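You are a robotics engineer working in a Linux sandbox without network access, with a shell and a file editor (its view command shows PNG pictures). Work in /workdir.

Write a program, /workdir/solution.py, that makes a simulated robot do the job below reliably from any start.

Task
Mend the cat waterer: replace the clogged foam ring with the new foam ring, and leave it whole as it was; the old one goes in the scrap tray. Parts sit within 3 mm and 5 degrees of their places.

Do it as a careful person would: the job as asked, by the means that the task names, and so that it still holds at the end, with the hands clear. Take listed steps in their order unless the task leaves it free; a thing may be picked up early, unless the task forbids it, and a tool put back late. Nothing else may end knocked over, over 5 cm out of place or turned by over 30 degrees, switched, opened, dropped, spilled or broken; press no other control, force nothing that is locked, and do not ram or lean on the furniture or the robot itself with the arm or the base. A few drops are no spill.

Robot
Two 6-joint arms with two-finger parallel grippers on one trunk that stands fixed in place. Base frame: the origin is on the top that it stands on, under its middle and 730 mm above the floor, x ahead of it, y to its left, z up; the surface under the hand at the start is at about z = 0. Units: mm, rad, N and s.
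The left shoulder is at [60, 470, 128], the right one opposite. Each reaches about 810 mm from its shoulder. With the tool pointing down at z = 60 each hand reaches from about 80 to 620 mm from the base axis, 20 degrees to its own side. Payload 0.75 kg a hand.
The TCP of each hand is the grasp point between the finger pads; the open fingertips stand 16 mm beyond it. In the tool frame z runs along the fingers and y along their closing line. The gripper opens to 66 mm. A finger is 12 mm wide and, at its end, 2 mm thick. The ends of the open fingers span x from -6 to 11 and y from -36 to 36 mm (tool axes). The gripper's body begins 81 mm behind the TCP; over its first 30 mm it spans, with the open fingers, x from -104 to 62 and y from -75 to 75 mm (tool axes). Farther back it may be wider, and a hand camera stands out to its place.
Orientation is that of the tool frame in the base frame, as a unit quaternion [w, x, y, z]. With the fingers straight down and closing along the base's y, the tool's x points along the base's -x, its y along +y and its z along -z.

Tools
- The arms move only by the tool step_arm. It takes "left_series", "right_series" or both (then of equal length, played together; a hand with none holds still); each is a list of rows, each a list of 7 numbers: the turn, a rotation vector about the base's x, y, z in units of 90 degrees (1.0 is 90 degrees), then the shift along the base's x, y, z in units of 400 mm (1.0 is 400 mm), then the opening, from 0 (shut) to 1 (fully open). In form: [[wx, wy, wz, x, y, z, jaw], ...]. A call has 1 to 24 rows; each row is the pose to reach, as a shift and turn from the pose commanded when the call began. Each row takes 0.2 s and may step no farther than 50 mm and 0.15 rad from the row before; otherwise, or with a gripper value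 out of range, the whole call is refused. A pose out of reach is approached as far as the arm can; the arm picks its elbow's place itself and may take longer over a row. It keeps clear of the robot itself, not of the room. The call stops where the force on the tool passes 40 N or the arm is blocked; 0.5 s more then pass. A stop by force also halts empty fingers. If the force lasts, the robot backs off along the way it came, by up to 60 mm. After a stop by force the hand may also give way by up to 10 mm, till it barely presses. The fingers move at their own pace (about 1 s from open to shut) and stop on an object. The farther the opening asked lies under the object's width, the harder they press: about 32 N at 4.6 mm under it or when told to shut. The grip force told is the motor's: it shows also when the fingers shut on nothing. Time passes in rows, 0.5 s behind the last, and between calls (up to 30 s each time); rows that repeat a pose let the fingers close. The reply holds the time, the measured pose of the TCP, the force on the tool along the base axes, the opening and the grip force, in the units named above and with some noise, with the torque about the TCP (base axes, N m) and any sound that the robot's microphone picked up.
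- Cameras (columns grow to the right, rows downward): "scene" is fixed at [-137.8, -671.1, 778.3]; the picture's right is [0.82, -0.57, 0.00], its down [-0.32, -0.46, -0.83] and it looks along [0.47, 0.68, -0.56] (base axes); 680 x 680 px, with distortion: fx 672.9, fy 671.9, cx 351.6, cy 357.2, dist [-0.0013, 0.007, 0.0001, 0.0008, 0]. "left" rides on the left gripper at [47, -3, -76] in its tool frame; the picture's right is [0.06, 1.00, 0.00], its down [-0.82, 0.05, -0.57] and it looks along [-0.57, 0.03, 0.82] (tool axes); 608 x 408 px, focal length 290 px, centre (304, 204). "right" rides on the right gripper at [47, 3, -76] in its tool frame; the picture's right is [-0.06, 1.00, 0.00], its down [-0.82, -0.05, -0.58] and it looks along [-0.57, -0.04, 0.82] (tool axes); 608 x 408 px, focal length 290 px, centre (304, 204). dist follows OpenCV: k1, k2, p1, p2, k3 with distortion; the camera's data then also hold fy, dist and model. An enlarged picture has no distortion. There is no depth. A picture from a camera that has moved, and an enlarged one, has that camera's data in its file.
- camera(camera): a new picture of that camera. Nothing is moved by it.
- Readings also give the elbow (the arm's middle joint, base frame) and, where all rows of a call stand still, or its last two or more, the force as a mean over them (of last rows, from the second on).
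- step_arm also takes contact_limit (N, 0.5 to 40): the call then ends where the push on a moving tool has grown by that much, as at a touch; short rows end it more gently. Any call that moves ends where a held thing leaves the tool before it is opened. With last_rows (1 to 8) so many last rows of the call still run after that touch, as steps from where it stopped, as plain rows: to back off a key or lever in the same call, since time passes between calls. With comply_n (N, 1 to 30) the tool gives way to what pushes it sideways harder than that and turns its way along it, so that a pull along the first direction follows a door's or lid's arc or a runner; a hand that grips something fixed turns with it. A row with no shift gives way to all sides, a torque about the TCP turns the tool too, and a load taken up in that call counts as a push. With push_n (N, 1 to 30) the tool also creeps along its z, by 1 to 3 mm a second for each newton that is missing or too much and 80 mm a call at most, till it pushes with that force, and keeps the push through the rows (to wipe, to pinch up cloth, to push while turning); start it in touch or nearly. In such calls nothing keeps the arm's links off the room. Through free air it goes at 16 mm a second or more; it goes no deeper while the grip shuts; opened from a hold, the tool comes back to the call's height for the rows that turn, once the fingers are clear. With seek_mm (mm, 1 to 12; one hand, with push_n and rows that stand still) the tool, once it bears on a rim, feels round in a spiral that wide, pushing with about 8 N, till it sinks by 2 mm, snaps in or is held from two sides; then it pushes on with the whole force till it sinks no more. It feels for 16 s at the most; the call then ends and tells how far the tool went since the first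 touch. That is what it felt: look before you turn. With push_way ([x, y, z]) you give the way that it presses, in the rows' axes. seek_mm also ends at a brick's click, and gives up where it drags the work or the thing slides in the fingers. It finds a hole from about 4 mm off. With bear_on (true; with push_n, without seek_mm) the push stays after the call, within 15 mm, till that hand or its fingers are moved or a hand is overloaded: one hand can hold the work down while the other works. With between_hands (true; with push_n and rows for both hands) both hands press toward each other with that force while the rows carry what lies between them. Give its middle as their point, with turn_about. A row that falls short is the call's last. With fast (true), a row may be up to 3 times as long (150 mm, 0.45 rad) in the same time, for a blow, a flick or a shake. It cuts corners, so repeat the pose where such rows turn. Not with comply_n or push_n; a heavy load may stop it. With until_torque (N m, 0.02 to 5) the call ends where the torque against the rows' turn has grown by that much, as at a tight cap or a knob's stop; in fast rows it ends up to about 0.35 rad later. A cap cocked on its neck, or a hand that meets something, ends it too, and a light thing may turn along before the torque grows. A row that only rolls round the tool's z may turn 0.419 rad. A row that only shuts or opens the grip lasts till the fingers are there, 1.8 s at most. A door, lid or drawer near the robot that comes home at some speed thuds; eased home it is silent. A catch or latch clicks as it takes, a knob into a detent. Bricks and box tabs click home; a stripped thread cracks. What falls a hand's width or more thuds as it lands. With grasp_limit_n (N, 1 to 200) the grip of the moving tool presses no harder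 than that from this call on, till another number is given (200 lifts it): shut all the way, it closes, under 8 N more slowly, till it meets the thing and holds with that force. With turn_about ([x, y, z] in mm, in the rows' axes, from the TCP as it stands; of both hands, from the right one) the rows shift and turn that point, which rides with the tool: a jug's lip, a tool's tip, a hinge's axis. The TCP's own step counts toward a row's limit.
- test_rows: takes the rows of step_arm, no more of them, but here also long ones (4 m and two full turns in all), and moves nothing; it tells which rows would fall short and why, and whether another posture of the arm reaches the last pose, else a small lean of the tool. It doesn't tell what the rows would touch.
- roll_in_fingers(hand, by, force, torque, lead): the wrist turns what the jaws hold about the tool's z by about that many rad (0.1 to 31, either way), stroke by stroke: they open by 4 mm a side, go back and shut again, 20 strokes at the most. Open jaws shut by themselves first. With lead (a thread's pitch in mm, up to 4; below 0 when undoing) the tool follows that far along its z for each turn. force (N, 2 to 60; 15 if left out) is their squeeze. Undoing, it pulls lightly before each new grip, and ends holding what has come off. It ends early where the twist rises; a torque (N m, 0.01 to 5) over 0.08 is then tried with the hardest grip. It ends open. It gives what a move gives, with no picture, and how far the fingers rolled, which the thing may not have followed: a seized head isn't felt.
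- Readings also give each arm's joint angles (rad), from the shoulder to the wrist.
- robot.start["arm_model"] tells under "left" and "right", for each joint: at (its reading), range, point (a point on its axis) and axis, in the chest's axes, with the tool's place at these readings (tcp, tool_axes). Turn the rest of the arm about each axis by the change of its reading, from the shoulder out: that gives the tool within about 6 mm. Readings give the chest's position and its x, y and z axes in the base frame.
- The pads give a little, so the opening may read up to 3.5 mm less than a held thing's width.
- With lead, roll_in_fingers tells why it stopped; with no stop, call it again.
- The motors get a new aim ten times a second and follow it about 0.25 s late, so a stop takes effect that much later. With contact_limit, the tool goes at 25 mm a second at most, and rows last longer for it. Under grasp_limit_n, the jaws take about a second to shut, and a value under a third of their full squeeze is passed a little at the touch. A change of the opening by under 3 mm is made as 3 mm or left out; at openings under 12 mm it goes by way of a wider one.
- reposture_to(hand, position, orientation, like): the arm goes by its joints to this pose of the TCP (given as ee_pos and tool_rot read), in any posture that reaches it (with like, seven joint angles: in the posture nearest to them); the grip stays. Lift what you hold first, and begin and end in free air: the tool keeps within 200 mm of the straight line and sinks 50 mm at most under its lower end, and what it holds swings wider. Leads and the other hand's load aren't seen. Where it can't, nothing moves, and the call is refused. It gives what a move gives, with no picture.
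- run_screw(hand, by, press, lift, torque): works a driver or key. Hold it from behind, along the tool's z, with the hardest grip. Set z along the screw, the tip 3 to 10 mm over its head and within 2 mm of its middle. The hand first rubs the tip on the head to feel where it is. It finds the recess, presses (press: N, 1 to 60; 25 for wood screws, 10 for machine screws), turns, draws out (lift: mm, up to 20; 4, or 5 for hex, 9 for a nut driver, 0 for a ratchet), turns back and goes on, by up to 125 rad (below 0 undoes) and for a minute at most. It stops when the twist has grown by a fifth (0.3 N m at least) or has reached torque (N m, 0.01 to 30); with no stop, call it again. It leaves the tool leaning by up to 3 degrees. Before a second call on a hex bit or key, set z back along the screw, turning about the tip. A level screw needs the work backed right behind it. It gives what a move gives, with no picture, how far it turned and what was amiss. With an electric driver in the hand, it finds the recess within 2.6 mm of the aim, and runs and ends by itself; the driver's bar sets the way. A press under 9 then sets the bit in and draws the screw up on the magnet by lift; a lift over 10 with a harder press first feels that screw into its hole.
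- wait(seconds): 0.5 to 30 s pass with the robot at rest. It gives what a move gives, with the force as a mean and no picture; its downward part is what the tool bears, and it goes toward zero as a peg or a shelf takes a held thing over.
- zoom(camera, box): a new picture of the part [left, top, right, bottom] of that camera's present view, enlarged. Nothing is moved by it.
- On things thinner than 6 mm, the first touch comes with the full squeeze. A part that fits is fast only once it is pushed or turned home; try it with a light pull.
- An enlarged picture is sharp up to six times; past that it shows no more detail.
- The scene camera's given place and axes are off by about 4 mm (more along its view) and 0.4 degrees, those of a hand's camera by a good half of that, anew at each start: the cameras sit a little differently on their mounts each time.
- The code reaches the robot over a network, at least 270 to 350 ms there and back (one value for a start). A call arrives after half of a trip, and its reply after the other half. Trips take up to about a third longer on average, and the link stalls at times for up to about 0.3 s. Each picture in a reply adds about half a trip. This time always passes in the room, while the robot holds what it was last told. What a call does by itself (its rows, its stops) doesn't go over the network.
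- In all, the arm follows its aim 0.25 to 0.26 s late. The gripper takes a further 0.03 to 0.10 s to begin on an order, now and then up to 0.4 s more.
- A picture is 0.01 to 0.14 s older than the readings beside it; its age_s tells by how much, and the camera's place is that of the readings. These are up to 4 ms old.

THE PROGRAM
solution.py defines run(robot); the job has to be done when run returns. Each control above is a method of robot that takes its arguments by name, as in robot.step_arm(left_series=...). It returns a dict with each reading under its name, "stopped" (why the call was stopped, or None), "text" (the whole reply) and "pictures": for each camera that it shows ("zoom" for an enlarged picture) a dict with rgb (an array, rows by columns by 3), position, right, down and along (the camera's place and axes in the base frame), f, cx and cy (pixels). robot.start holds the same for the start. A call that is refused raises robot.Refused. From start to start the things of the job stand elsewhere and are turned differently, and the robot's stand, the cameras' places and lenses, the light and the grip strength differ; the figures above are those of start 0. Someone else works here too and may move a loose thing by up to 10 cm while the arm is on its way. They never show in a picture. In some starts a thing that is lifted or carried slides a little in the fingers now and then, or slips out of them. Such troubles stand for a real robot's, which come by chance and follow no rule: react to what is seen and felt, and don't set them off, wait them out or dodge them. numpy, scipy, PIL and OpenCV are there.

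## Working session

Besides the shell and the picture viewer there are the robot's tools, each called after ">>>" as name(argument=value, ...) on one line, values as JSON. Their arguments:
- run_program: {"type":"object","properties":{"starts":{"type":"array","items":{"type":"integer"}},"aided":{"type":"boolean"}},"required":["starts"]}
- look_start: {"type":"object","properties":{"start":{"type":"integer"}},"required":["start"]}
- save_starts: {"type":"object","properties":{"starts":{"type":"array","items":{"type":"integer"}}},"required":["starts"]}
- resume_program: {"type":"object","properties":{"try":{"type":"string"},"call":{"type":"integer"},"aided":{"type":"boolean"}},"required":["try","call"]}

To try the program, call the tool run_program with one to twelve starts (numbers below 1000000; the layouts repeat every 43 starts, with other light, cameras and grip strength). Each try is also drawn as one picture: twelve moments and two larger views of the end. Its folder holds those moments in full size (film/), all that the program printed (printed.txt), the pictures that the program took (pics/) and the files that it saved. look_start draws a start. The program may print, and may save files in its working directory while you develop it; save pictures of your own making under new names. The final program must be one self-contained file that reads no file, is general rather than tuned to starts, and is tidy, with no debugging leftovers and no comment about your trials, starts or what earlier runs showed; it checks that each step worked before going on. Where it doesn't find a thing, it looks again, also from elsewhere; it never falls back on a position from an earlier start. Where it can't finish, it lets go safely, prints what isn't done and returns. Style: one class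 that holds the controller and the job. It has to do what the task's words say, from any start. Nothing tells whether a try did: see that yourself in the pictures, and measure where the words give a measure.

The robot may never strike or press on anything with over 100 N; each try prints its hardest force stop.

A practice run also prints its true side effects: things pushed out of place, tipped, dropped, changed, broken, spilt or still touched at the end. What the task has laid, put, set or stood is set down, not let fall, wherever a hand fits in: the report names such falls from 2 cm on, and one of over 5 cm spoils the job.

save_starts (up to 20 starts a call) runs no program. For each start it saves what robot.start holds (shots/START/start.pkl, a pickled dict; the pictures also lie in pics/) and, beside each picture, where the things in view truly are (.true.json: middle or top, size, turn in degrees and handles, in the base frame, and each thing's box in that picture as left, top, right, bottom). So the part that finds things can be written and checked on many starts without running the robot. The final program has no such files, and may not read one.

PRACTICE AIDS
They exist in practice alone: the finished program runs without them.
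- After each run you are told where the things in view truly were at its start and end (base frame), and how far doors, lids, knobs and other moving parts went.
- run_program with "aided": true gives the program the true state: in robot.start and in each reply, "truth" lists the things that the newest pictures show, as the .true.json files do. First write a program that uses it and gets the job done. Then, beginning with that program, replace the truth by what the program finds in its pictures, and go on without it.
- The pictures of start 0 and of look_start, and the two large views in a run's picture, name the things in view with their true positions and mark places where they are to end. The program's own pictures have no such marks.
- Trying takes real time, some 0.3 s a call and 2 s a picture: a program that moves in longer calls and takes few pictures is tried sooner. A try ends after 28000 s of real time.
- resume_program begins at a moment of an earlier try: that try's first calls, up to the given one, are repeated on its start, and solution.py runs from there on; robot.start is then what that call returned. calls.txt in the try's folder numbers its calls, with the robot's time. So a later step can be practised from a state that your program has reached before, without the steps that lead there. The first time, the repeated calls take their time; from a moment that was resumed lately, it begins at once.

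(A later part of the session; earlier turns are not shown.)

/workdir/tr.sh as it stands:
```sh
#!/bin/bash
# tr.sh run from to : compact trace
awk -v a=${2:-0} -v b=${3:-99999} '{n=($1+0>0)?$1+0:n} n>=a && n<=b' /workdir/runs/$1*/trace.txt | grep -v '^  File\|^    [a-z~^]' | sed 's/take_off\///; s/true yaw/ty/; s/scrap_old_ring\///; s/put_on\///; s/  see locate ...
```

>>> run_program(starts=[137,138,139,140,141,142,143,144,145,146,147,148])

```text
start 137: the program ran to its end; ended at 772 s after 346 calls; force stops 0; side effects: none; picture: runs/075_start137/film.png
truly, at the start (base frame, mm): new foam ring middle [281.0, -93.0, 25.0], turned -105.0 degrees; filter tray middle [360.0, 150.0, 77.0], turned -90.0 degrees; steel top middle [360.0, 150.0, 91.0], turned -90.0 degrees; riser tube middle [360.0, 150.0, 90.0], turned -90.0 degrees; flower spout middle [360.0, 150.0, 131.0], turned -90.0 degrees; scrap top [310.0, 420.0, 13.0], turned -90.0 degrees; scrap tray middle [310.0, 420.0, 22.0], turned -90.0 degrees; red shorts middle [304.0, -429.0, 34.0], its own corners (two of the hem, then the upper outer ends) [[258.0, -419.0, 1.0], [267.0, -548.0, 1.0], [371.0, -547.0, 5.0], [397.0, -399.0, 2.0]], the middle of its top edge [324.0, -505.0, 1.0], 18% lying open; address label middle [240.0, 660.0, 77.0], turned -90.0 degrees; waterer basin middle [360.0, 150.0, 44.0], turned -90.0 degrees; label feeder middle [266.0, 660.0, 40.0], turned -90.0 degrees; grey project board middle [360.0, 150.0, 5.0], turned -90.0 degrees; cat waterer leaflet middle [657.0, 150.0, 133.0], turned -90.0 degrees; toy fish middle [97.0, 615.0, 13.0], turned -5.0 degrees
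truly, at the end (base frame, mm): filter tray middle [360.0, 151.0, 77.0], turned -91.0 degrees; carbon filter middle [361.0, 151.0, 77.0], turned -96.0 degrees; steel top middle [361.0, 151.0, 91.0], turned -90.0 degrees; riser tube middle [360.0, 151.0, 90.0], turned -101.0 degrees; flower spout middle [360.0, 151.0, 131.0], turned -90.0 degrees; clogged foam ring middle [311.0, 421.0, 29.0], turned -93.0 degrees; scrap top [310.0, 420.0, 13.0], turned -90.0 degrees; scrap tray middle [310.0, 420.0, 22.0], turned -90.0 degrees; red shorts middle [304.0, -429.0, 34.0], its own corners (two of the hem, then the upper outer ends) [[258.0, -419.0, 1.0], [267.0, -548.0, 1.0], [371.0, -547.0, 5.0], [397.0, -399.0, 2.0]], the middle of its top edge [324.0, -505.0, 1.0], 18% lying open; address label middle [240.0, 660.0, 77.0], turned -90.0 degrees; label feeder middle [266.0, 660.0, 40.0], turned -90.0 degrees; waterer basin middle [360.0, 151.0, 44.0], turned -90.0 degrees; grey project board middle [360.0, 150.0, 5.0], turned -90.0 degrees; cat waterer leaflet middle [657.0, 150.0, 133.0], turned -90.0 degrees; toy fish middle [97.0, 615.0, 13.0], turned -5.0 degrees
The flower spout has turned on its seat.
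The waterer is mended.
calls 346 time 772.1

start 138: the program ran to its end; ended at 643 s after 302 calls; force stops 0; side effects: none; picture: runs/075_start138/film.png
truly, at the start (base frame, mm): new foam ring middle [262.0, -53.0, 25.0], turned -179.0 degrees; filter tray middle [360.0, 150.0, 77.0], turned -90.0 degrees; carbon filter middle [360.0, 150.0, 77.0], turned -90.0 degrees; steel top middle [360.0, 150.0, 91.0], turned -90.0 degrees; riser tube middle [360.0, 150.0, 90.0], turned -90.0 degrees; flower spout middle [360.0, 150.0, 131.0], turned -90.0 degrees; scrap top [310.0, 420.0, 13.0], turned -90.0 degrees; red shorts middle [304.0, -429.0, 34.0], its own corners (two of the hem, then the upper outer ends) [[258.0, -419.0, 1.0], [267.0, -548.0, 1.0], [371.0, -547.0, 5.0], [397.0, -399.0, 2.0]], the middle of its top edge [324.0, -505.0, 1.0], 18% lying open; scrap tray middle [310.0, 420.0, 22.0], turned -90.0 degrees; address label middle [240.0, 660.0, 77.0], turned -90.0 degrees; label feeder middle [266.0, 660.0, 40.0], turned -90.0 degrees; waterer basin middle [360.0, 150.0, 44.0], turned -90.0 degrees; grey project board middle [360.0, 150.0, 5.0], turned -90.0 degrees; toy fish middle [97.0, 615.0, 13.0], turned -5.0 degrees
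truly, at the end (base frame, mm): filter tray middle [361.0, 151.0, 77.0], turned -90.0 degrees; carbon filter middle [360.0, 151.0, 77.0], turned -90.0 degrees; steel top middle [361.0, 151.0, 91.0], turned -90.0 degrees; riser tube middle [360.0, 151.0, 90.0], turned -98.0 degrees; flower spout middle [360.0, 151.0, 131.0], turned -90.0 degrees; clogged foam ring middle [312.0, 422.0, 29.0], turned -92.0 degrees; scrap top [310.0, 420.0, 13.0], turned -90.0 degrees; red shorts middle [304.0, -429.0, 34.0], its own corners (two of the hem, then the upper outer ends) [[258.0, -419.0, 1.0], [267.0, -548.0, 1.0], [371.0, -547.0, 5.0], [397.0, -399.0, 2.0]], the middle of its top edge [324.0, -505.0, 1.0], 18% lying open; scrap tray middle [310.0, 420.0, 22.0], turned -90.0 degrees; address label middle [240.0, 660.0, 77.0], turned -90.0 degrees; label feeder middle [266.0, 660.0, 40.0], turned -90.0 degrees; waterer basin middle [360.0, 151.0, 44.0], turned -91.0 degrees; grey project board middle [360.0, 150.0, 5.0], turned -90.0 degrees; toy fish middle [97.0, 615.0, 13.0], turned -5.0 degrees
truly, parts that move: small brown carton right top flap turns from 90 (shut) to 0 (open) degrees: -0 at the start, -0 to -0 on the way, -0 at the end; small brown carton back top flap turns from 90 (shut) to 0 (open) degrees: 0 at the start, 0 to 0 on the way, 0 at the end
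The waterer is mended.
calls 302 time 642.6

start 139: the program ran to its end; ended at 582 s after 273 calls; force stops 0; side effects: none; picture: runs/075_start139/film.png
truly, at the start (base frame, mm): new foam ring middle [248.0, -3.0, 25.0], turned 36.0 degrees; filter tray middle [360.0, 200.0, 77.0], turned -90.0 degrees; carbon filter middle [360.0, 200.0, 77.0], turned -90.0 degrees; steel top middle [360.0, 200.0, 91.0], turned -90.0 degrees; riser tube middle [360.0, 200.0, 90.0], turned -90.0 degrees; flower spout middle [360.0, 200.0, 131.0], turned -90.0 degrees; scrap top [310.0, 470.0, 13.0], turned -90.0 degrees; scrap tray middle [310.0, 470.0, 22.0], turned -90.0 degrees; red shorts middle [304.0, -379.0, 34.0], its own corners (two of the hem, then the upper outer ends) [[258.0, -369.0, 1.0], [267.0, -498.0, 1.0], [371.0, -497.0, 5.0], [397.0, -349.0, 2.0]], the middle of its top edge [324.0, -455.0, 1.0], 18% lying open; address label middle [240.0, 710.0, 77.0], turned -90.0 degrees; waterer basin middle [360.0, 200.0, 44.0], turned -90.0 degrees; label feeder middle [266.0, 710.0, 40.0], turned -90.0 degrees; grey project board middle [360.0, 200.0, 5.0], turned -90.0 degrees
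truly, at the end (base frame, mm): filter tray middle [360.0, 201.0, 77.0], turned -90.0 degrees; carbon filter middle [361.0, 201.0, 77.0], turned -90.0 degrees; steel top middle [360.0, 201.0, 91.0], turned -91.0 degrees; riser tube middle [360.0, 201.0, 90.0], turned -91.0 degrees; flower spout middle [360.0, 201.0, 131.0], turned -90.0 degrees; clogged foam ring middle [312.0, 469.0, 29.0], turned -94.0 degrees; scrap top [310.0, 470.0, 13.0], turned -90.0 degrees; scrap tray middle [310.0, 470.0, 22.0], turned -90.0 degrees; red shorts middle [304.0, -379.0, 34.0], its own corners (two of the hem, then the upper outer ends) [[258.0, -369.0, 1.0], [267.0, -498.0, 1.0], [371.0, -497.0, 5.0], [397.0, -349.0, 2.0]], the middle of its top edge [324.0, -455.0, 1.0], 18% lying open; address label middle [240.0, 710.0, 77.0], turned -90.0 degrees; waterer basin middle [360.0, 201.0, 44.0], turned -90.0 degrees; label feeder middle [266.0, 710.0, 40.0], turned -90.0 degrees; grey project board middle [360.0, 200.0, 5.0], turned -90.0 degrees
The waterer is mended.
calls 273 time 581.9

start 140: the program ran to its end; ended at 658 s after 311 calls; force stops 0; side effects: none; picture: runs/075_start140/film.png
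truly, at the start (base frame, mm): new foam ring middle [256.0, -46.0, 25.0], turned 41.0 degrees; filter tray middle [360.0, 200.0, 77.0], turned -90.0 degrees; carbon filter middle [360.0, 200.0, 77.0], turned -90.0 degrees; steel top middle [360.0, 200.0, 91.0], turned -90.0 degrees; riser tube middle [360.0, 200.0, 90.0], turned -90.0 degrees; flower spout middle [360.0, 200.0, 131.0], turned -90.0 degrees; scrap top [310.0, 470.0, 13.0], turned -90.0 degrees; scrap tray middle [310.0, 470.0, 22.0], turned -90.0 degrees; red shorts middle [304.0, -379.0, 34.0], its own corners (two of the hem, then the upper outer ends) [[258.0, -369.0, 1.0], [267.0, -498.0, 1.0], [371.0, -497.0, 5.0], [397.0, -349.0, 2.0]], the middle of its top edge [324.0, -455.0, 1.0], 18% lying open; waterer basin middle [360.0, 200.0, 44.0], turned -90.0 degrees; grey project board middle [360.0, 200.0, 5.0], turned -90.0 degrees; address label middle [240.0, 710.0, 77.0], turned -90.0 degrees; label feeder middle [266.0, 710.0, 40.0], turned -90.0 degrees
truly, at the end (base frame, mm): filter tray middle [361.0, 199.0, 77.0], turned -90.0 degrees; carbon filter middle [361.0, 199.0, 77.0], turned -90.0 degrees; steel top middle [361.0, 200.0, 91.0], turned -90.0 degrees; flower spout middle [360.0, 200.0, 131.0], turned -90.0 degrees; clogged foam ring middle [310.0, 471.0, 29.0], turned -90.0 degrees; scrap top [310.0, 470.0, 13.0], turned -90.0 degrees; scrap tray middle [310.0, 470.0, 22.0], turned -90.0 degrees; red shorts middle [304.0, -379.0, 34.0], its own corners (two of the hem, then the upper outer ends) [[258.0, -369.0, 1.0], [267.0, -498.0, 1.0], [371.0, -497.0, 5.0], [397.0, -349.0, 2.0]], the middle of its top edge [324.0, -455.0, 1.0], 18% lying open; waterer basin middle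 [360.0, 200.0, 44.0], turned -90.0 degrees; grey project board middle [360.0, 200.0, 5.0], turned -90.0 degrees; address label middle [240.0, 710.0, 77.0], turned -90.0 degrees; label feeder middle [266.0, 710.0, 40.0], turned -90.0 degrees
The new foam ring slipped from the fingers.
The waterer is mended.
calls 311 time 657.9

start 141: the program ran to its end; ended at 612 s after 295 calls; force stops 0; side effects: none; picture: runs/075_start141/film.png
truly, at the start (base frame, mm): new foam ring middle [218.0, -67.0, 25.0], turned -110.0 degrees; filter tray middle [360.0, 150.0, 77.0], turned -90.0 degrees; carbon filter middle [360.0, 150.0, 77.0], turned -90.0 degrees; steel top middle [360.0, 150.0, 91.0], turned -90.0 degrees; riser tube middle [360.0, 150.0, 90.0], turned -90.0 degrees; flower spout middle [360.0, 150.0, 131.0], turned -90.0 degrees; scrap top [310.0, 420.0, 13.0], turned -90.0 degrees; red shorts middle [304.0, -429.0, 34.0], its own corners (two of the hem, then the upper outer ends) [[258.0, -419.0, 1.0], [267.0, -548.0, 1.0], [371.0, -547.0, 5.0], [397.0, -399.0, 2.0]], the middle of its top edge [324.0, -505.0, 1.0], 18% lying open; scrap tray middle [310.0, 420.0, 22.0], turned -90.0 degrees; waterer basin middle [360.0, 150.0, 44.0], turned -90.0 degrees; grey project board middle [360.0, 150.0, 5.0], turned -90.0 degrees; address label middle [240.0, 660.0, 77.0], turned -90.0 degrees; label feeder middle [266.0, 660.0, 40.0], turned -90.0 degrees; cat waterer leaflet middle [657.0, 150.0, 133.0], turned -90.0 degrees
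truly, at the end (base frame, mm): filter tray middle [360.0, 150.0, 77.0], turned -90.0 degrees; carbon filter middle [358.0, 151.0, 77.0], turned -90.0 degrees; steel top middle [360.0, 151.0, 91.0], turned -90.0 degrees; flower spout middle [360.0, 151.0, 131.0], turned -90.0 degrees; clogged foam ring middle [312.0, 416.0, 29.0], turned -90.0 degrees; scrap top [310.0, 420.0, 13.0], turned -90.0 degrees; red shorts middle [304.0, -429.0, 34.0], its own corners (two of the hem, then the upper outer ends) [[258.0, -419.0, 1.0], [267.0, -548.0, 1.0], [371.0, -547.0, 5.0], [397.0, -399.0, 2.0]], the middle of its top edge [324.0, -505.0, 1.0], 18% lying open; scrap tray middle [310.0, 420.0, 22.0], turned -90.0 degrees; waterer basin middle [360.0, 151.0, 44.0], turned -90.0 degrees; grey project board middle [360.0, 150.0, 5.0], turned -90.0 degrees; label feeder middle [266.0, 660.0, 40.0], turned -90.0 degrees; cat waterer leaflet middle [657.0, 150.0, 133.0], turned -90.0 degrees
The waterer is mended.
calls 295 time 612.3

start 142: the program ran to its end; ended at 715 s after 327 calls; force stops 0; side effects: none; picture: runs/075_start142/film.png
truly, at the start (base frame, mm): new foam ring middle [267.0, -130.0, 25.0], turned 88.0 degrees; filter tray middle [360.0, 150.0, 77.0], turned -90.0 degrees; carbon filter middle [360.0, 150.0, 77.0], turned -90.0 degrees; steel top middle [360.0, 150.0, 91.0], turned -90.0 degrees; riser tube middle [360.0, 150.0, 90.0], turned -90.0 degrees; flower spout middle [360.0, 150.0, 131.0], turned -90.0 degrees; scrap top [310.0, 420.0, 13.0], turned -90.0 degrees; waterer basin middle [360.0, 150.0, 44.0], turned -90.0 degrees; scrap tray middle [310.0, 420.0, 22.0], turned -90.0 degrees; red shorts middle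 [304.0, -429.0, 34.0], its own corners (two of the hem, then the upper outer ends) [[258.0, -419.0, 1.0], [267.0, -548.0, 1.0], [371.0, -547.0, 5.0], [397.0, -399.0, 2.0]], the middle of its top edge [324.0, -505.0, 1.0], 18% lying open; grey project board middle [360.0, 150.0, 5.0], turned -90.0 degrees; cat waterer leaflet middle [657.0, 150.0, 133.0], turned -90.0 degrees; address label middle [240.0, 660.0, 77.0], turned -90.0 degrees
truly, at the end (base frame, mm): filter tray middle [358.0, 151.0, 77.0], turned -90.0 degrees; carbon filter middle [357.0, 151.0, 77.0], turned -90.0 degrees; steel top middle [358.0, 151.0, 91.0], turned -90.0 degrees; flower spout middle [359.0, 151.0, 131.0], turned -90.0 degrees; clogged foam ring middle [310.0, 417.0, 29.0], turned -91.0 degrees; scrap top [310.0, 420.0, 13.0], turned -90.0 degrees; waterer basin middle [359.0, 151.0, 44.0], turned -91.0 degrees; red shorts middle [304.0, -429.0, 34.0], its own corners (two of the hem, then the upper outer ends) [[258.0, -419.0, 1.0], [267.0, -548.0, 1.0], [371.0, -547.0, 5.0], [397.0, -399.0, 2.0]], the middle of its top edge [324.0, -505.0, 1.0], 18% lying open; scrap tray middle [310.0, 420.0, 22.0], turned -90.0 degrees; grey project board middle [360.0, 150.0, 5.0], turned -90.0 degrees; cat waterer leaflet middle [657.0, 150.0, 133.0], turned -90.0 degrees; address label middle [240.0, 660.0, 77.0], turned -90.0 degrees
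The filter tray is no longer where it was.
The filter tray slipped from the fingers.
The waterer is mended.
calls 327 time 714.6

start 143: the program ran to its end; ended at 865 s after 415 calls; force stops 0; side effects: none; picture: runs/075_start143/film.png
truly, at the start (base frame, mm): new foam ring middle [230.0, -17.0, 25.0], turned 158.0 degrees; filter tray middle [360.0, 150.0, 77.0], turned -90.0 degrees; carbon filter middle [360.0, 150.0, 77.0], turned -90.0 degrees; steel top middle [360.0, 150.0, 91.0], turned -90.0 degrees; riser tube middle [360.0, 150.0, 90.0], turned -90.0 degrees; flower spout middle [360.0, 150.0, 131.0], turned -90.0 degrees; scrap top [310.0, 420.0, 13.0], turned -90.0 degrees; red shorts middle [304.0, -429.0, 34.0], its own corners (two of the hem, then the upper outer ends) [[258.0, -419.0, 1.0], [267.0, -548.0, 1.0], [371.0, -547.0, 5.0], [397.0, -399.0, 2.0]], the middle of its top edge [324.0, -505.0, 1.0], 18% lying open; scrap tray middle [310.0, 420.0, 22.0], turned -90.0 degrees; waterer basin middle [360.0, 150.0, 44.0], turned -90.0 degrees; grey project board middle [360.0, 150.0, 5.0], turned -90.0 degrees
truly, at the end (base frame, mm): filter tray middle [362.0, 150.0, 77.0], turned -93.0 degrees; carbon filter middle [362.0, 150.0, 77.0], turned -102.0 degrees; steel top middle [362.0, 150.0, 91.0], turned -107.0 degrees; flower spout middle [363.0, 150.0, 131.0], turned -90.0 degrees; clogged foam ring middle [313.0, 419.0, 29.0], turned -98.0 degrees; scrap top [310.0, 420.0, 13.0], turned -90.0 degrees; red shorts middle [304.0, -429.0, 34.0], its own corners (two of the hem, then the upper outer ends) [[258.0, -419.0, 1.0], [267.0, -548.0, 1.0], [371.0, -547.0, 5.0], [397.0, -399.0, 2.0]],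 the middle of its top edge [324.0, -505.0, 1.0], 18% lying open; waterer basin middle [363.0, 150.0, 44.0], turned -93.0 degrees; scrap tray middle [310.0, 420.0, 22.0], turned -90.0 degrees; grey project board middle [360.0, 150.0, 5.0], turned -90.0 degrees
truly, parts that move: small brown carton right top flap turns from 90 (shut) to 0 (open) degrees: -0 at the start, -0 to -0 on the way, -0 at the end; small brown carton back top flap turns from 90 (shut) to 0 (open) degrees: 0 at the start, 0 to 0 on the way, 0 at the end; small brown carton back wall turns from 90 (shut) to 0 (open) degrees: 178 at the start, 178 to 178 on the way, 178 at the end
The riser tube is not in its place.
The riser tube is not in its place.
The waterer is mended.
calls 415 time 864.8

start 144: the program ran to its end; ended at 643 s after 284 calls; force stops 0; side effects: none; picture: runs/075_start144/film.png
truly, at the start (base frame, mm): new foam ring middle [285.0, -78.0, 25.0], turned -151.0 degrees; filter tray middle [360.0, 150.0, 77.0], turned -90.0 degrees; carbon filter middle [360.0, 150.0, 77.0], turned -90.0 degrees; steel top middle [360.0, 150.0, 91.0], turned -90.0 degrees; riser tube middle [360.0, 150.0, 90.0], turned -90.0 degrees; flower spout middle [360.0, 150.0, 131.0], turned -90.0 degrees; scrap top [310.0, 420.0, 13.0], turned -90.0 degrees; scrap tray middle [310.0, 420.0, 22.0], turned -90.0 degrees; red shorts middle [304.0, -429.0, 34.0], its own corners (two of the hem, then the upper outer ends) [[258.0, -419.0, 1.0], [267.0, -548.0, 1.0], [371.0, -547.0, 5.0], [397.0, -399.0, 2.0]], the middle of its top edge [324.0, -505.0, 1.0], 18% lying open; waterer basin middle [360.0, 150.0, 44.0], turned -90.0 degrees; grey project board middle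 [360.0, 150.0, 5.0], turned -90.0 degrees; address label middle [240.0, 660.0, 77.0], turned -90.0 degrees; cat waterer leaflet middle [657.0, 150.0, 133.0], turned -90.0 degrees; label feeder middle [266.0, 660.0, 40.0], turned -90.0 degrees
truly, at the end (base frame, mm): new foam ring middle [348.0, 147.0, 31.0], turned -144.0 degrees; filter tray middle [90.0, 252.0, 18.0], turned -91.0 degrees; carbon filter middle [254.0, 277.0, 23.0], turned -90.0 degrees; steel top middle [462.0, 323.0, 27.0], turned -90.0 degrees; cordless pump middle [246.0, 87.0, 31.0], turned -38.0 degrees; riser tube middle [254.0, 138.0, 41.0], turned -38.0 degrees; flower spout middle [116.0, 109.0, 14.0], turned -90.0 degrees; clogged foam ring middle [312.0, 416.0, 29.0], turned -91.0 degrees; scrap top [310.0, 420.0, 13.0], turned -90.0 degrees; scrap tray middle [310.0, 420.0, 22.0], turned -90.0 degrees; red shorts middle [304.0, -429.0, 34.0], its own corners (two of the hem, then the upper outer ends) [[258.0, -419.0, 1.0], [267.0, -548.0, 1.0], [371.0, -547.0, 5.0], [397.0, -399.0, 2.0]], the middle of its top edge [324.0, -505.0, 1.0], 18% lying open; waterer basin middle [348.0, 146.0, 44.0], turned -86.0 degrees; grey project board middle [360.0, 150.0, 5.0], turned -90.0 degrees; address label middle [240.0, 660.0, 77.0], turned -90.0 degrees; cat waterer leaflet middle [657.0, 150.0, 133.0], turned -90.0 degrees; label feeder middle [266.0, 660.0, 40.0], turned -90.0 degrees
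The riser tube has fallen over.
The fingers met something on their way round the riser tube.
The riser tube has fallen over.
The fingers met something on their way round the riser tube.
The riser tube has fallen over.
The fingers met something on their way round the riser tube.
The riser tube has fallen over.
The fingers met something on their way round the riser tube.
The riser tube has fallen over.
The fingers met something on their way round the riser tube.
The riser tube has fallen over.
The fingers met something on their way round the riser tube.
Stopped, since a step failed again and again. Not done: put on the riser tube; put on the filter tray; put on the carbon filter; put on the steel top; put on the flower spout; take the hands clear.
calls 284 time 642.7

start 145: the program ran to its end; ended at 668 s after 312 calls; force stops 0; side effects: none; picture: runs/075_start145/film.png
truly, at the start (base frame, mm): new foam ring middle [297.0, -57.0, 25.0], turned -179.0 degrees; filter tray middle [360.0, 200.0, 77.0], turned -90.0 degrees; carbon filter middle [360.0, 200.0, 77.0], turned -90.0 degrees; steel top middle [360.0, 200.0, 91.0], turned -90.0 degrees; riser tube middle [360.0, 200.0, 90.0], turned -90.0 degrees; flower spout middle [360.0, 200.0, 131.0], turned -90.0 degrees; scrap top [310.0, 470.0, 13.0], turned -90.0 degrees; scrap tray middle [310.0, 470.0, 22.0], turned -90.0 degrees; red shorts middle [304.0, -379.0, 34.0], its own corners (two of the hem, then the upper outer ends) [[258.0, -369.0, 1.0], [267.0, -498.0, 1.0], [371.0, -497.0, 5.0], [397.0, -349.0, 2.0]], the middle of its top edge [324.0, -455.0, 1.0], 18% lying open; waterer basin middle [360.0, 200.0, 44.0], turned -90.0 degrees; address label middle [240.0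, 710.0, 77.0], turned -90.0 degrees; grey project board middle [360.0, 200.0, 5.0], turned -90.0 degrees; label feeder middle [266.0, 710.0, 40.0], turned -90.0 degrees; cat waterer leaflet middle [657.0, 200.0, 133.0], turned -90.0 degrees
truly, at the end (base frame, mm): filter tray middle [360.0, 199.0, 77.0], turned -90.0 degrees; carbon filter middle [360.0, 198.0, 77.0], turned -91.0 degrees; steel top middle [360.0, 198.0, 91.0], turned -90.0 degrees; flower spout middle [360.0, 200.0, 131.0], turned -90.0 degrees; clogged foam ring middle [310.0, 469.0, 29.0], turned -91.0 degrees; scrap top [310.0, 470.0, 13.0], turned -90.0 degrees; scrap tray middle [310.0, 470.0, 22.0], turned -90.0 degrees; red shorts middle [304.0, -379.0, 34.0], its own corners (two of the hem, then the upper outer ends) [[258.0, -369.0, 1.0], [267.0, -498.0, 1.0], [371.0, -497.0, 5.0], [397.0, -349.0, 2.0]], the middle of its top edge [324.0, -455.0, 1.0], 18% lying open; waterer basin middle [360.0, 200.0, 44.0], turned -90.0 degrees; address label middle [240.0, 710.0, 77.0], turned -90.0 degrees; grey project board middle [360.0, 200.0, 5.0], turned -90.0 degrees; label feeder middle [266.0, 710.0, 40.0], turned -90.0 degrees; cat waterer leaflet middle [657.0, 200.0, 133.0], turned -90.0 degrees
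The riser tube is no longer where it was.
The waterer is mended.
calls 312 time 667.7

start 146: the program ran to its end; ended at 859 s after 371 calls; force stops 0; side effects: none; picture: runs/075_start146/film.png
truly, at the start (base frame, mm): new foam ring middle [277.0, -39.0, 25.0], turned 26.0 degrees; filter tray middle [360.0, 150.0, 77.0], turned -90.0 degrees; carbon filter middle [360.0, 150.0, 77.0], turned -90.0 degrees; steel top middle [360.0, 150.0, 91.0], turned -90.0 degrees; riser tube middle [360.0, 150.0, 90.0], turned -90.0 degrees; flower spout middle [360.0, 150.0, 131.0], turned -90.0 degrees; scrap top [310.0, 420.0, 13.0], turned -90.0 degrees; red shorts middle [304.0, -429.0, 34.0], its own corners (two of the hem, then the upper outer ends) [[258.0, -419.0, 1.0], [267.0, -548.0, 1.0], [371.0, -547.0, 5.0], [397.0, -399.0, 2.0]], the middle of its top edge [324.0, -505.0, 1.0], 18% lying open; scrap tray middle [310.0, 420.0, 22.0], turned -90.0 degrees; waterer basin middle [360.0, 150.0, 44.0], turned -90.0 degrees; grey project board middle [360.0, 150.0, 5.0], turned -90.0 degrees; address label middle [240.0, 660.0, 77.0], turned -90.0 degrees; label feeder middle [266.0, 660.0, 40.0], turned -90.0 degrees; cat waterer leaflet middle [657.0, 150.0, 133.0], turned -90.0 degrees
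truly, at the end (base frame, mm): filter tray middle [361.0, 150.0, 77.0], turned -90.0 degrees; carbon filter middle [361.0, 150.0, 77.0], turned -90.0 degrees; steel top middle [362.0, 150.0, 91.0], turned -90.0 degrees; flower spout middle [360.0, 150.0, 131.0], turned -134.0 degrees; clogged foam ring middle [311.0, 420.0, 29.0], turned -91.0 degrees; scrap top [310.0, 420.0, 13.0], turned -90.0 degrees; red shorts middle [304.0, -429.0, 34.0], its own corners (two of the hem, then the upper outer ends) [[258.0, -419.0, 1.0], [267.0, -548.0, 1.0], [371.0, -547.0, 5.0], [397.0, -399.0, 2.0]], the middle of its top edge [324.0, -505.0, 1.0], 18% lying open; scrap tray middle [310.0, 420.0, 22.0], turned -90.0 degrees; waterer basin middle [360.0, 150.0, 44.0], turned -90.0 degrees; grey project board middle [360.0, 150.0, 5.0], turned -90.0 degrees; address label middle [240.0, 660.0, 77.0], turned -90.0 degrees; cat waterer leaflet middle [657.0, 150.0, 133.0], turned -90.0 degrees; label feeder middle [266.0, 660.0, 40.0], turned -90.0 degrees
The riser tube is no longer where it was.
The flower spout slipped from the fingers.
The flower spout is no longer where it was.
The flower spout has fallen over.
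The waterer is mended.
calls 371 time 859.2

start 147: the program ran to its end; ended at 626 s after 299 calls; force stops 0; side effects: none; picture: runs/075_start147/film.png
truly, at the start (base frame, mm): new foam ring middle [291.0, 1.0, 25.0], turned 140.0 degrees; filter tray middle [360.0, 150.0, 77.0], turned -90.0 degrees; carbon filter middle [360.0, 150.0, 77.0], turned -90.0 degrees; steel top middle [360.0, 150.0, 91.0], turned -90.0 degrees; riser tube middle [360.0, 150.0, 90.0], turned -90.0 degrees; flower spout middle [360.0, 150.0, 131.0], turned -90.0 degrees; scrap top [310.0, 420.0, 13.0], turned -90.0 degrees; red shorts middle [304.0, -429.0, 34.0], its own corners (two of the hem, then the upper outer ends) [[258.0, -419.0, 1.0], [267.0, -548.0, 1.0], [371.0, -547.0, 5.0], [397.0, -399.0, 2.0]], the middle of its top edge [324.0, -505.0, 1.0], 18% lying open; waterer basin middle [360.0, 150.0, 44.0], turned -90.0 degrees; scrap tray middle [310.0, 420.0, 22.0], turned -90.0 degrees; grey project board middle [360.0, 150.0, 5.0], turned -90.0 degrees; address label middle [240.0, 660.0, 77.0], turned -90.0 degrees; cat waterer leaflet middle [657.0, 150.0, 133.0], turned -90.0 degrees
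truly, at the end (base frame, mm): filter tray middle [360.0, 150.0, 77.0], turned -90.0 degrees; carbon filter middle [360.0, 151.0, 77.0], turned -90.0 degrees; steel top middle [360.0, 149.0, 91.0], turned -90.0 degrees; flower spout middle [360.0, 150.0, 131.0], turned -90.0 degrees; clogged foam ring middle [312.0, 421.0, 29.0], turned -91.0 degrees; scrap top [310.0, 420.0, 13.0], turned -90.0 degrees; red shorts middle [304.0, -429.0, 34.0], its own corners (two of the hem, then the upper outer ends) [[258.0, -419.0, 1.0], [267.0, -548.0, 1.0], [371.0, -547.0, 5.0], [397.0, -399.0, 2.0]], the middle of its top edge [324.0, -505.0, 1.0], 18% lying open; waterer basin middle [360.0, 150.0, 44.0], turned -90.0 degrees; scrap tray middle [310.0, 420.0, 22.0], turned -90.0 degrees; grey project board middle [360.0, 150.0, 5.0], turned -90.0 degrees; cat waterer leaflet middle [657.0, 150.0, 133.0], turned -90.0 degrees; address label middle [240.0, 660.0, 77.0], turned -90.0 degrees
The new foam ring is no longer where it was.
The waterer is mended.
calls 299 time 625.5

start 148: the program ran to its end; ended at 662 s after 298 calls; force stops 0; side effects: none; picture: runs/075_start148/film.png
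truly, at the start (base frame, mm): new foam ring middle [219.0, -125.0, 25.0], turned -89.0 degrees; filter tray middle [360.0, 150.0, 77.0], turned -90.0 degrees; carbon filter middle [360.0, 150.0, 77.0], turned -90.0 degrees; steel top middle [360.0, 150.0, 91.0], turned -90.0 degrees; riser tube middle [360.0, 150.0, 90.0], turned -90.0 degrees; flower spout middle [360.0, 150.0, 131.0], turned -90.0 degrees; scrap top [310.0, 420.0, 13.0], turned -90.0 degrees; red shorts middle [304.0, -429.0, 34.0], its own corners (two of the hem, then the upper outer ends) [[258.0, -419.0, 1.0], [267.0, -548.0, 1.0], [371.0, -547.0, 5.0], [397.0, -399.0, 2.0]], the middle of its top edge [324.0, -505.0, 1.0], 18% lying open; scrap tray middle [310.0, 420.0, 22.0], turned -90.0 degrees; waterer basin middle [360.0, 150.0, 44.0], turned -90.0 degrees; address label middle [240.0, 660.0, 77.0], turned -90.0 degrees; grey project board middle [360.0, 150.0, 5.0], turned -90.0 degrees; label feeder middle [266.0, 660.0, 40.0], turned -90.0 degrees; toy fish middle [97.0, 615.0, 13.0], turned -5.0 degrees
truly, at the end (base frame, mm): filter tray middle [360.0, 151.0, 77.0], turned -90.0 degrees; carbon filter middle [360.0, 151.0, 77.0], turned -90.0 degrees; steel top middle [360.0, 152.0, 91.0], turned -91.0 degrees; flower spout middle [360.0, 151.0, 131.0], turned -90.0 degrees; clogged foam ring middle [312.0, 420.0, 29.0], turned -92.0 degrees; scrap top [310.0, 420.0, 13.0], turned -90.0 degrees; red shorts middle [304.0, -429.0, 34.0], its own corners (two of the hem, then the upper outer ends) [[258.0, -419.0, 1.0], [267.0, -548.0, 1.0], [371.0, -547.0, 5.0], [397.0, -399.0, 2.0]], the middle of its top edge [324.0, -505.0, 1.0], 18% lying open; scrap tray middle [310.0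, 420.0, 22.0], turned -90.0 degrees; waterer basin middle [360.0, 151.0, 44.0], turned -90.0 degrees; grey project board middle [360.0, 150.0, 5.0], turned -90.0 degrees; address label middle [240.0, 660.0, 77.0], turned -90.0 degrees; label feeder middle [266.0, 660.0, 40.0], turned -90.0 degrees; cat waterer leaflet middle [657.0, 150.0, 133.0], turned -90.0 degrees
The filter tray slipped from the fingers.
The waterer is mended.
calls 298 time 662.2
```

```bash
cd /workdir && ./tr.sh 075_start144 94 125 | cut -c1-150; echo ...; ./tr.sh 075_start144 180 225 | cut -c1-150
```

```text
94 R take/grasp/hold_down [356.2 73.2 99. ] F [-1.87, -2.61, 0.41] gap 0.0 23.8 
95 R take/grasp/hold_down/lower [354.8 72.5 83.5] F [1.06, 1.2, 3.23] gap 0.0 23.9 
96 R take/grasp/hold_down/bear_down/load [354.6 72.5 83.2] F [1.47, 2.86, 24.74] gap 0.0 24.4 
97 L take/grasp/close_on/travel [358.8 150.7 161.6] F [0.35, -0.55, 1.08] gap 65.9 0.1 
98 see waterer [356.3 149.6 8.8] [0. 0.1 0. ] q 0.72 
98 ref waterer [356.3 149.6 8.8] [0. 0.1 0.1] q 0.72 
98 see riser tube [356.4 149.6 8.2] [-0. 0.1 0. ] q 0.80 
99 L take/grasp/close_on/settle [360.1 149.8 146.8] F [0.64, -0.54, 1.55] gap 36.0 0.1 
100 L take/grasp/close_on/lower [359.4 150.5 116.2] F [0.68, -0.26, 1.25] gap 36.0 0.1 
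101 L take/grasp/close_on/set_jaw [359. 150.4 114.8] F [1.05, -0.71, 0.7] gap 14.6 31.1 
102 L take/grasp/pull_loose/load [358.9 150.2 114.8] F [0.8, -0.08, -13.89] gap 14.6 31.6 
103 L take/grasp/pull_loose/load [358.9 150. 114.9] F [-0.05, -0.56, -16.72] gap 14.6 30.9 
104 L take/grasp/pull_loose/load [361.2 147.8 135.1] F [0.4, -0.27, -2.77] gap 14.6 31.1 heard: pop
105 see riser tube [360.6 145.4 28.7] [-1.3 -1.4 0.2] q 0.69 
106 L take/grasp/rise [359.4 148.1 191.1] F [-2.94, 3.42, -2.38] gap 14.6 30.9 
107 R take/grasp/let_up/load [354.6 72.3 83.7] F [1.42, 2.8, 2.09] gap 0.0 24.4 
108 R take/grasp/let_up [356.1 71.3 102.9] F [0.45, -0.26, -2.15] gap 0.0 23.8 
109 R take/grasp/let_up/make_way_for/travel [306.1 -178.6 249.6] F [2.04, 1.54, 0.71] gap 65.6 0.0 
110 L put_aside/stand_at/set_down/travel [238.7 51. 139.9] F [0.47, 0.03, 0.42] gap 14.6 30.5 
111 see riser tube [237.7 50.8 34.2] [-0.2 -1.2 0. ] q 0.71 
112 L put_aside/stand_at/set_down [236.7 49.9 117.9] F [-0.03, -0.29, 1.11] gap 14.6 30.7 
113 L put_aside/stand_at/set_down/lower [236.4 50.3 108.4] F [0.3, 0.0, 0.3] gap 14.6 30.7 row 5: touch
114 L put_aside/stand_at/set_down/lower [235.2 53.4 109.1] F [-1.6, 3.1, -2.1] gap 14.6 31.0 row 2: touch
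115 L put_aside/stand_at/set_down/release/set_jaw [235.2 52.8 112.9] F [-1.95, 4.05, -1.04] gap 35.5 0.1 
116 L put_aside/stand_at/set_down/release/rise [237.1 50.3 161.3] F [-0.17, -0.42, -1.76] gap 35.5 0.1 
117 see riser tube [230.9 55.2 2.6] [0.3 -0.1 -2.2] q 0.69 
118 L find_scrap_tray/travel [253.1 414.2 289.5] F [0.45, -0.27, -1.41] gap 65.4 0.1 
120 L take/find/travel [316.7 151.5 128.1] F [0.31, -0.35, 1.5] gap 65.4 0.1 
121 see waterer [356.1 151.1 8.2] [0.1 -0. 0.1] q 0.69 
121 ref waterer [356.1 151.1 8.2] [0.1 -0.1 0.2] q 0.69 
121 see clogged foam ring [359.7 147.3 8.7] [0.1 0. -0. ] q 0.80 
122 L take/grasp/close_on/travel [361.3 145.9 86.2] F [0.08, -0.6, 1.42] gap 65.4 0.0 
123 see waterer [356. 150.9 8.6] [-0.1 0. 0.2] q 0.61 
123 ref waterer [356. 150.9 8.6] [-0.1 0.1 0.3] q 0.61 
123 see clogged foam ring [359.9 147.2 8.7] [-0.1 0.1 0. ] q 0.70 
124 L take/grasp/close_on/settle [363. 147.9 71.2] F [0.55, -0.52, 1.39] gap 65.4 0.0 
125 L take/grasp/close_on/lower [361.9 148.3 43. ] F [0.4, -0.61, 1.55] gap 65.4 0.0 
...
180 see riser tube [236.3 71.6 -0. ] [0.8 -0.8 -2.6] q 0.15 
180 see riser tube [238. 76.6 -2.2] [5.7 -1.1 -2.4] q 0.22 
180 see riser tube [353. 159.8 2.6] [0.3 -0.1 -2.2] q 0.23 
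180 see riser tube [345.2 146.4 17.6] [0.2 -0.7 -2.3] q 0.32 
181 L take/find/travel [160.5 51.9 280.3] F [-1.04, 4.3, -2.44] gap 65.9 0.1 
182 see riser tube [240.4 69.9 3.6] [0. 0. -2.2] q 0.19 
182 see riser tube [241.9 71.6 12.3] [2.2 -6.3 -2.2] q 0.23 
182 see riser tube [217.9 78.5 2.8] [0. -0.2 -2.5] q 0.21 
182 see riser tube [347.9 149.8 6.7] [0.2 6.9 -1.9] q 0.36 
183 L take/find/travel [161.2 133.3 265.5] F [0.58, -4.19, 2.06] gap 65.9 0.1 
184 see riser tube [238.8 68. 2.8] [0.3 -0. -2.2] q 0.06 
184 see riser tube [243. 70.9 0.9] [3.4 -2.4 -2.2] q 0.08 
184 see riser tube [307. 183.9 2.8] [0.2 -0.1 -2.3] q 0.24 
184 see riser tube [112.4 113.6 -12. ] [-0.5 2.5 -1.9] q 0.31 
185 L take/find/travel [158.4 -10.1 253.1] F [-1.07, 6.44, -3.51] gap 65.9 0.2 
186 see riser tube [231.7 64.6 2.3] [0.2 -0.2 -2.4] q 0.25 
186 see riser tube [235.9 67.4 -3.3] [0.8 -2.3 -2.3] q 0.27 
186 see riser tube [293.6 186.5 2.1] [0.3 0. -2.1] q 0.23 
186 see riser tube [235.1 67.6 -3.6] [0.9 -1.1 -2.2] q 0.30 
188 L take/find/travel [165.5 212.6 310.4] F [1.35, -2.85, 1.53] gap 65.9 0.1 
189 see riser tube [233.4 66. 2.4] [0.3 -0.1 -2.2] q 0.12 
189 see riser tube [233.9 60.7 1. ] [-4. -0.6 -2.4] q 0.15 
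189 see riser tube [267.7 113.6 2.6] [0.4 -0.2 -2.5] q 0.23 
189 see riser tube [285.8 97.7 -4.3] [-4.7 -8. -2.1] q 0.35 
189 locate_fallen riser tube [(array([249.2, 124.1, 42.3]), 78), (array([259.6, 148.6, 44.7]), 82)] None
190 L take/find/sight_fallen/travel [238.6 168.9 120.3] F [0.05, -0.35, 1.58] gap 65.9 0.1 
191 see riser tube [235.6 64.9 22.7] [-53.9 13. -8.1] q 0.64 
!! The riser tube has fallen over.
192 L take/stand_up/grasp/close_on/travel [252.5 135.7 93.5] F [0.08, -0.32, 1.2] gap 65.9 0.1 
193 see riser tube [235. 64.5 19.5] [-53.2 14.4 -9.4] q 0.57 
193 see riser tube [235.1 64.5 19.6] [-53.2 14.3 -13.2] q 0.60 
194 L take/stand_up/grasp/close_on/settle [258.7 138. 91.3] F [0.39, -10.42, 17.05] gap 47.8 1.7 
195 L take/stand_up/grasp/close_on/settle [259.9 159.1 73. ] F [1.5, -4.65, 15.62] gap 47.8 1.2 
196 L take/stand_up/grasp/close_on/settle [260.2 158.4 73.1] F [4.03, 2.75, -1.9] gap 45.1 1.8 
197 L take/stand_up/grasp/close_on/settle [257.6 151.5 76.2] F [2.73, 2.0, -3.48] gap 45.0 1.4 
198 L take/stand_up/grasp/close_on/lower [259.9 148.2 72.4] F [2.7, -2.0, 2.6] gap 40.6 2.2 row 5: touch
199 L take/stand_up/grasp/close_on/lower [261.7 147.5 72.1] F [2.4, -2.2, 2.6] gap 36.5 1.6 row 2: touch
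!! The fingers met something on their way round the riser tube.
200 L withdraw/set_jaw [261.9 147.4 72.2] F [0.84, -0.82, 0.7] gap 56.2 0.1 
201 L withdraw/rise [261. 147.8 185.3] F [0.09, 0.04, -1.89] gap 56.2 0.1 
202 R withdraw/set_jaw [307. -176.2 238.1] F [-0.76, -0.3, -0.72] gap 65.8 0.1 
203 R withdraw/rise [306.6 -175.9 238.3] F [0.96, 1.09, 0.12] gap 65.8 0.1 
204 L find/travel [314.9 151.4 132.7] F [0.22, -0.01, 1.41] gap 65.9 0.1 
205 see waterer [350.7 148.7 8.2] [0. -0.1 0.1] q 0.71 
205 ref waterer [350.7 148.7 8.2] [0.1 -0.1 0.2] q 0.71 
205 see new foam ring [350.5 150.1 8.7] [0.1 0.2 -0. ] q 0.81 
206 L take/find/travel [222. 165.4 142.7] F [0.13, -0.39, 1.54] gap 65.9 0.0 
207 see riser tube [236.5 64.8 21.7] [-54. 12.3 -7.8] q 0.71 
!! The riser tube has fallen over.
208 L take/stand_up/grasp/close_on/travel [259.7 168.4 103.6] F [-0.08, -0.7, 1.44] gap 65.9 0.1 
209 see riser tube [234.9 64.4 21.6] [-54.1 14.4 -9.5] q 0.69 
210 L take/stand_up/grasp/close_on/settle [257. 138.9 87.5] F [0.44, 3.95, 0.83] gap 45.4 0.4 
211 L take/stand_up/grasp/close_on/settle [256.3 137.5 88.2] F [2.53, 5.37, -0.78] gap 45.6 1.5 
212 L take/stand_up/grasp/close_on/settle [255. 135.6 88.7] F [4.48, 3.09, 0.02] gap 45.6 1.3 
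213 L take/stand_up/grasp/close_on/lower [256.5 132.6 81.7] F [0.6, -0.3, 0.2] gap 42.1 0.8 row 5: touch
214 L take/stand_up/grasp/close_on/lower [257.8 135. 82.4] F [2.3, 1.8, -0.9] gap 34.6 2.0 row 2: touch
!! The fingers met something on their way round the riser tube.
215 L withdraw/set_jaw [255.2 135.9 83.1] F [-0.82, 2.4, -0.58] gap 54.4 0.0 
216 L withdraw/rise [252.9 133.9 184.5] F [0.18, -0.67, -1.9] gap 54.4 0.0 
217 R withdraw/set_jaw [306.8 -176.2 238.1] F [-0.02, -0.46, -0.37] gap 65.8 0.1 
218 R withdraw/rise [306.8 -176.2 238.1] F [-0.12, -0.73, -0.2] gap 65.8 0.1 
219 L find/travel [307. 147.8 135. ] F [0.19, -0.7, 1.23] gap 65.9 0.0 
220 see waterer [346. 146.8 8.4] [0. -0. 0.2] q 0.71 
220 ref waterer [346. 146.8 8.4] [0.1 -0.1 0.3] q 0.71 
220 see new foam ring [345.8 148.3 8.8] [0.2 0.1 -0. ] q 0.83 
221 L take/find/travel [222.5 166.6 136.8] F [0.08, 0.22, 1.41] gap 65.9 0.0 
222 see riser tube [236.4 64.6 23.1] [-54.6 10.5 -6.4] q 0.65 
!! The riser tube has fallen over.
223 L take/stand_up/grasp/close_on/travel [247.1 122.9 103.1] F [-0.03, -0.18, 1.56] gap 65.9 0.0 
224 see riser tube [236.9 64.7 18.2] [-53.8 11.4 -7.3] q 0.53 
224 see riser tube [236.7 64.8 18.1] [-53.7 11.5 -8.1] q 0.54 
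225 L take/stand_up/grasp/close_on/settle [251.4 119.5 91.7] F [-1.16, 5.71, 6.58] gap 47.8 0.9 
```

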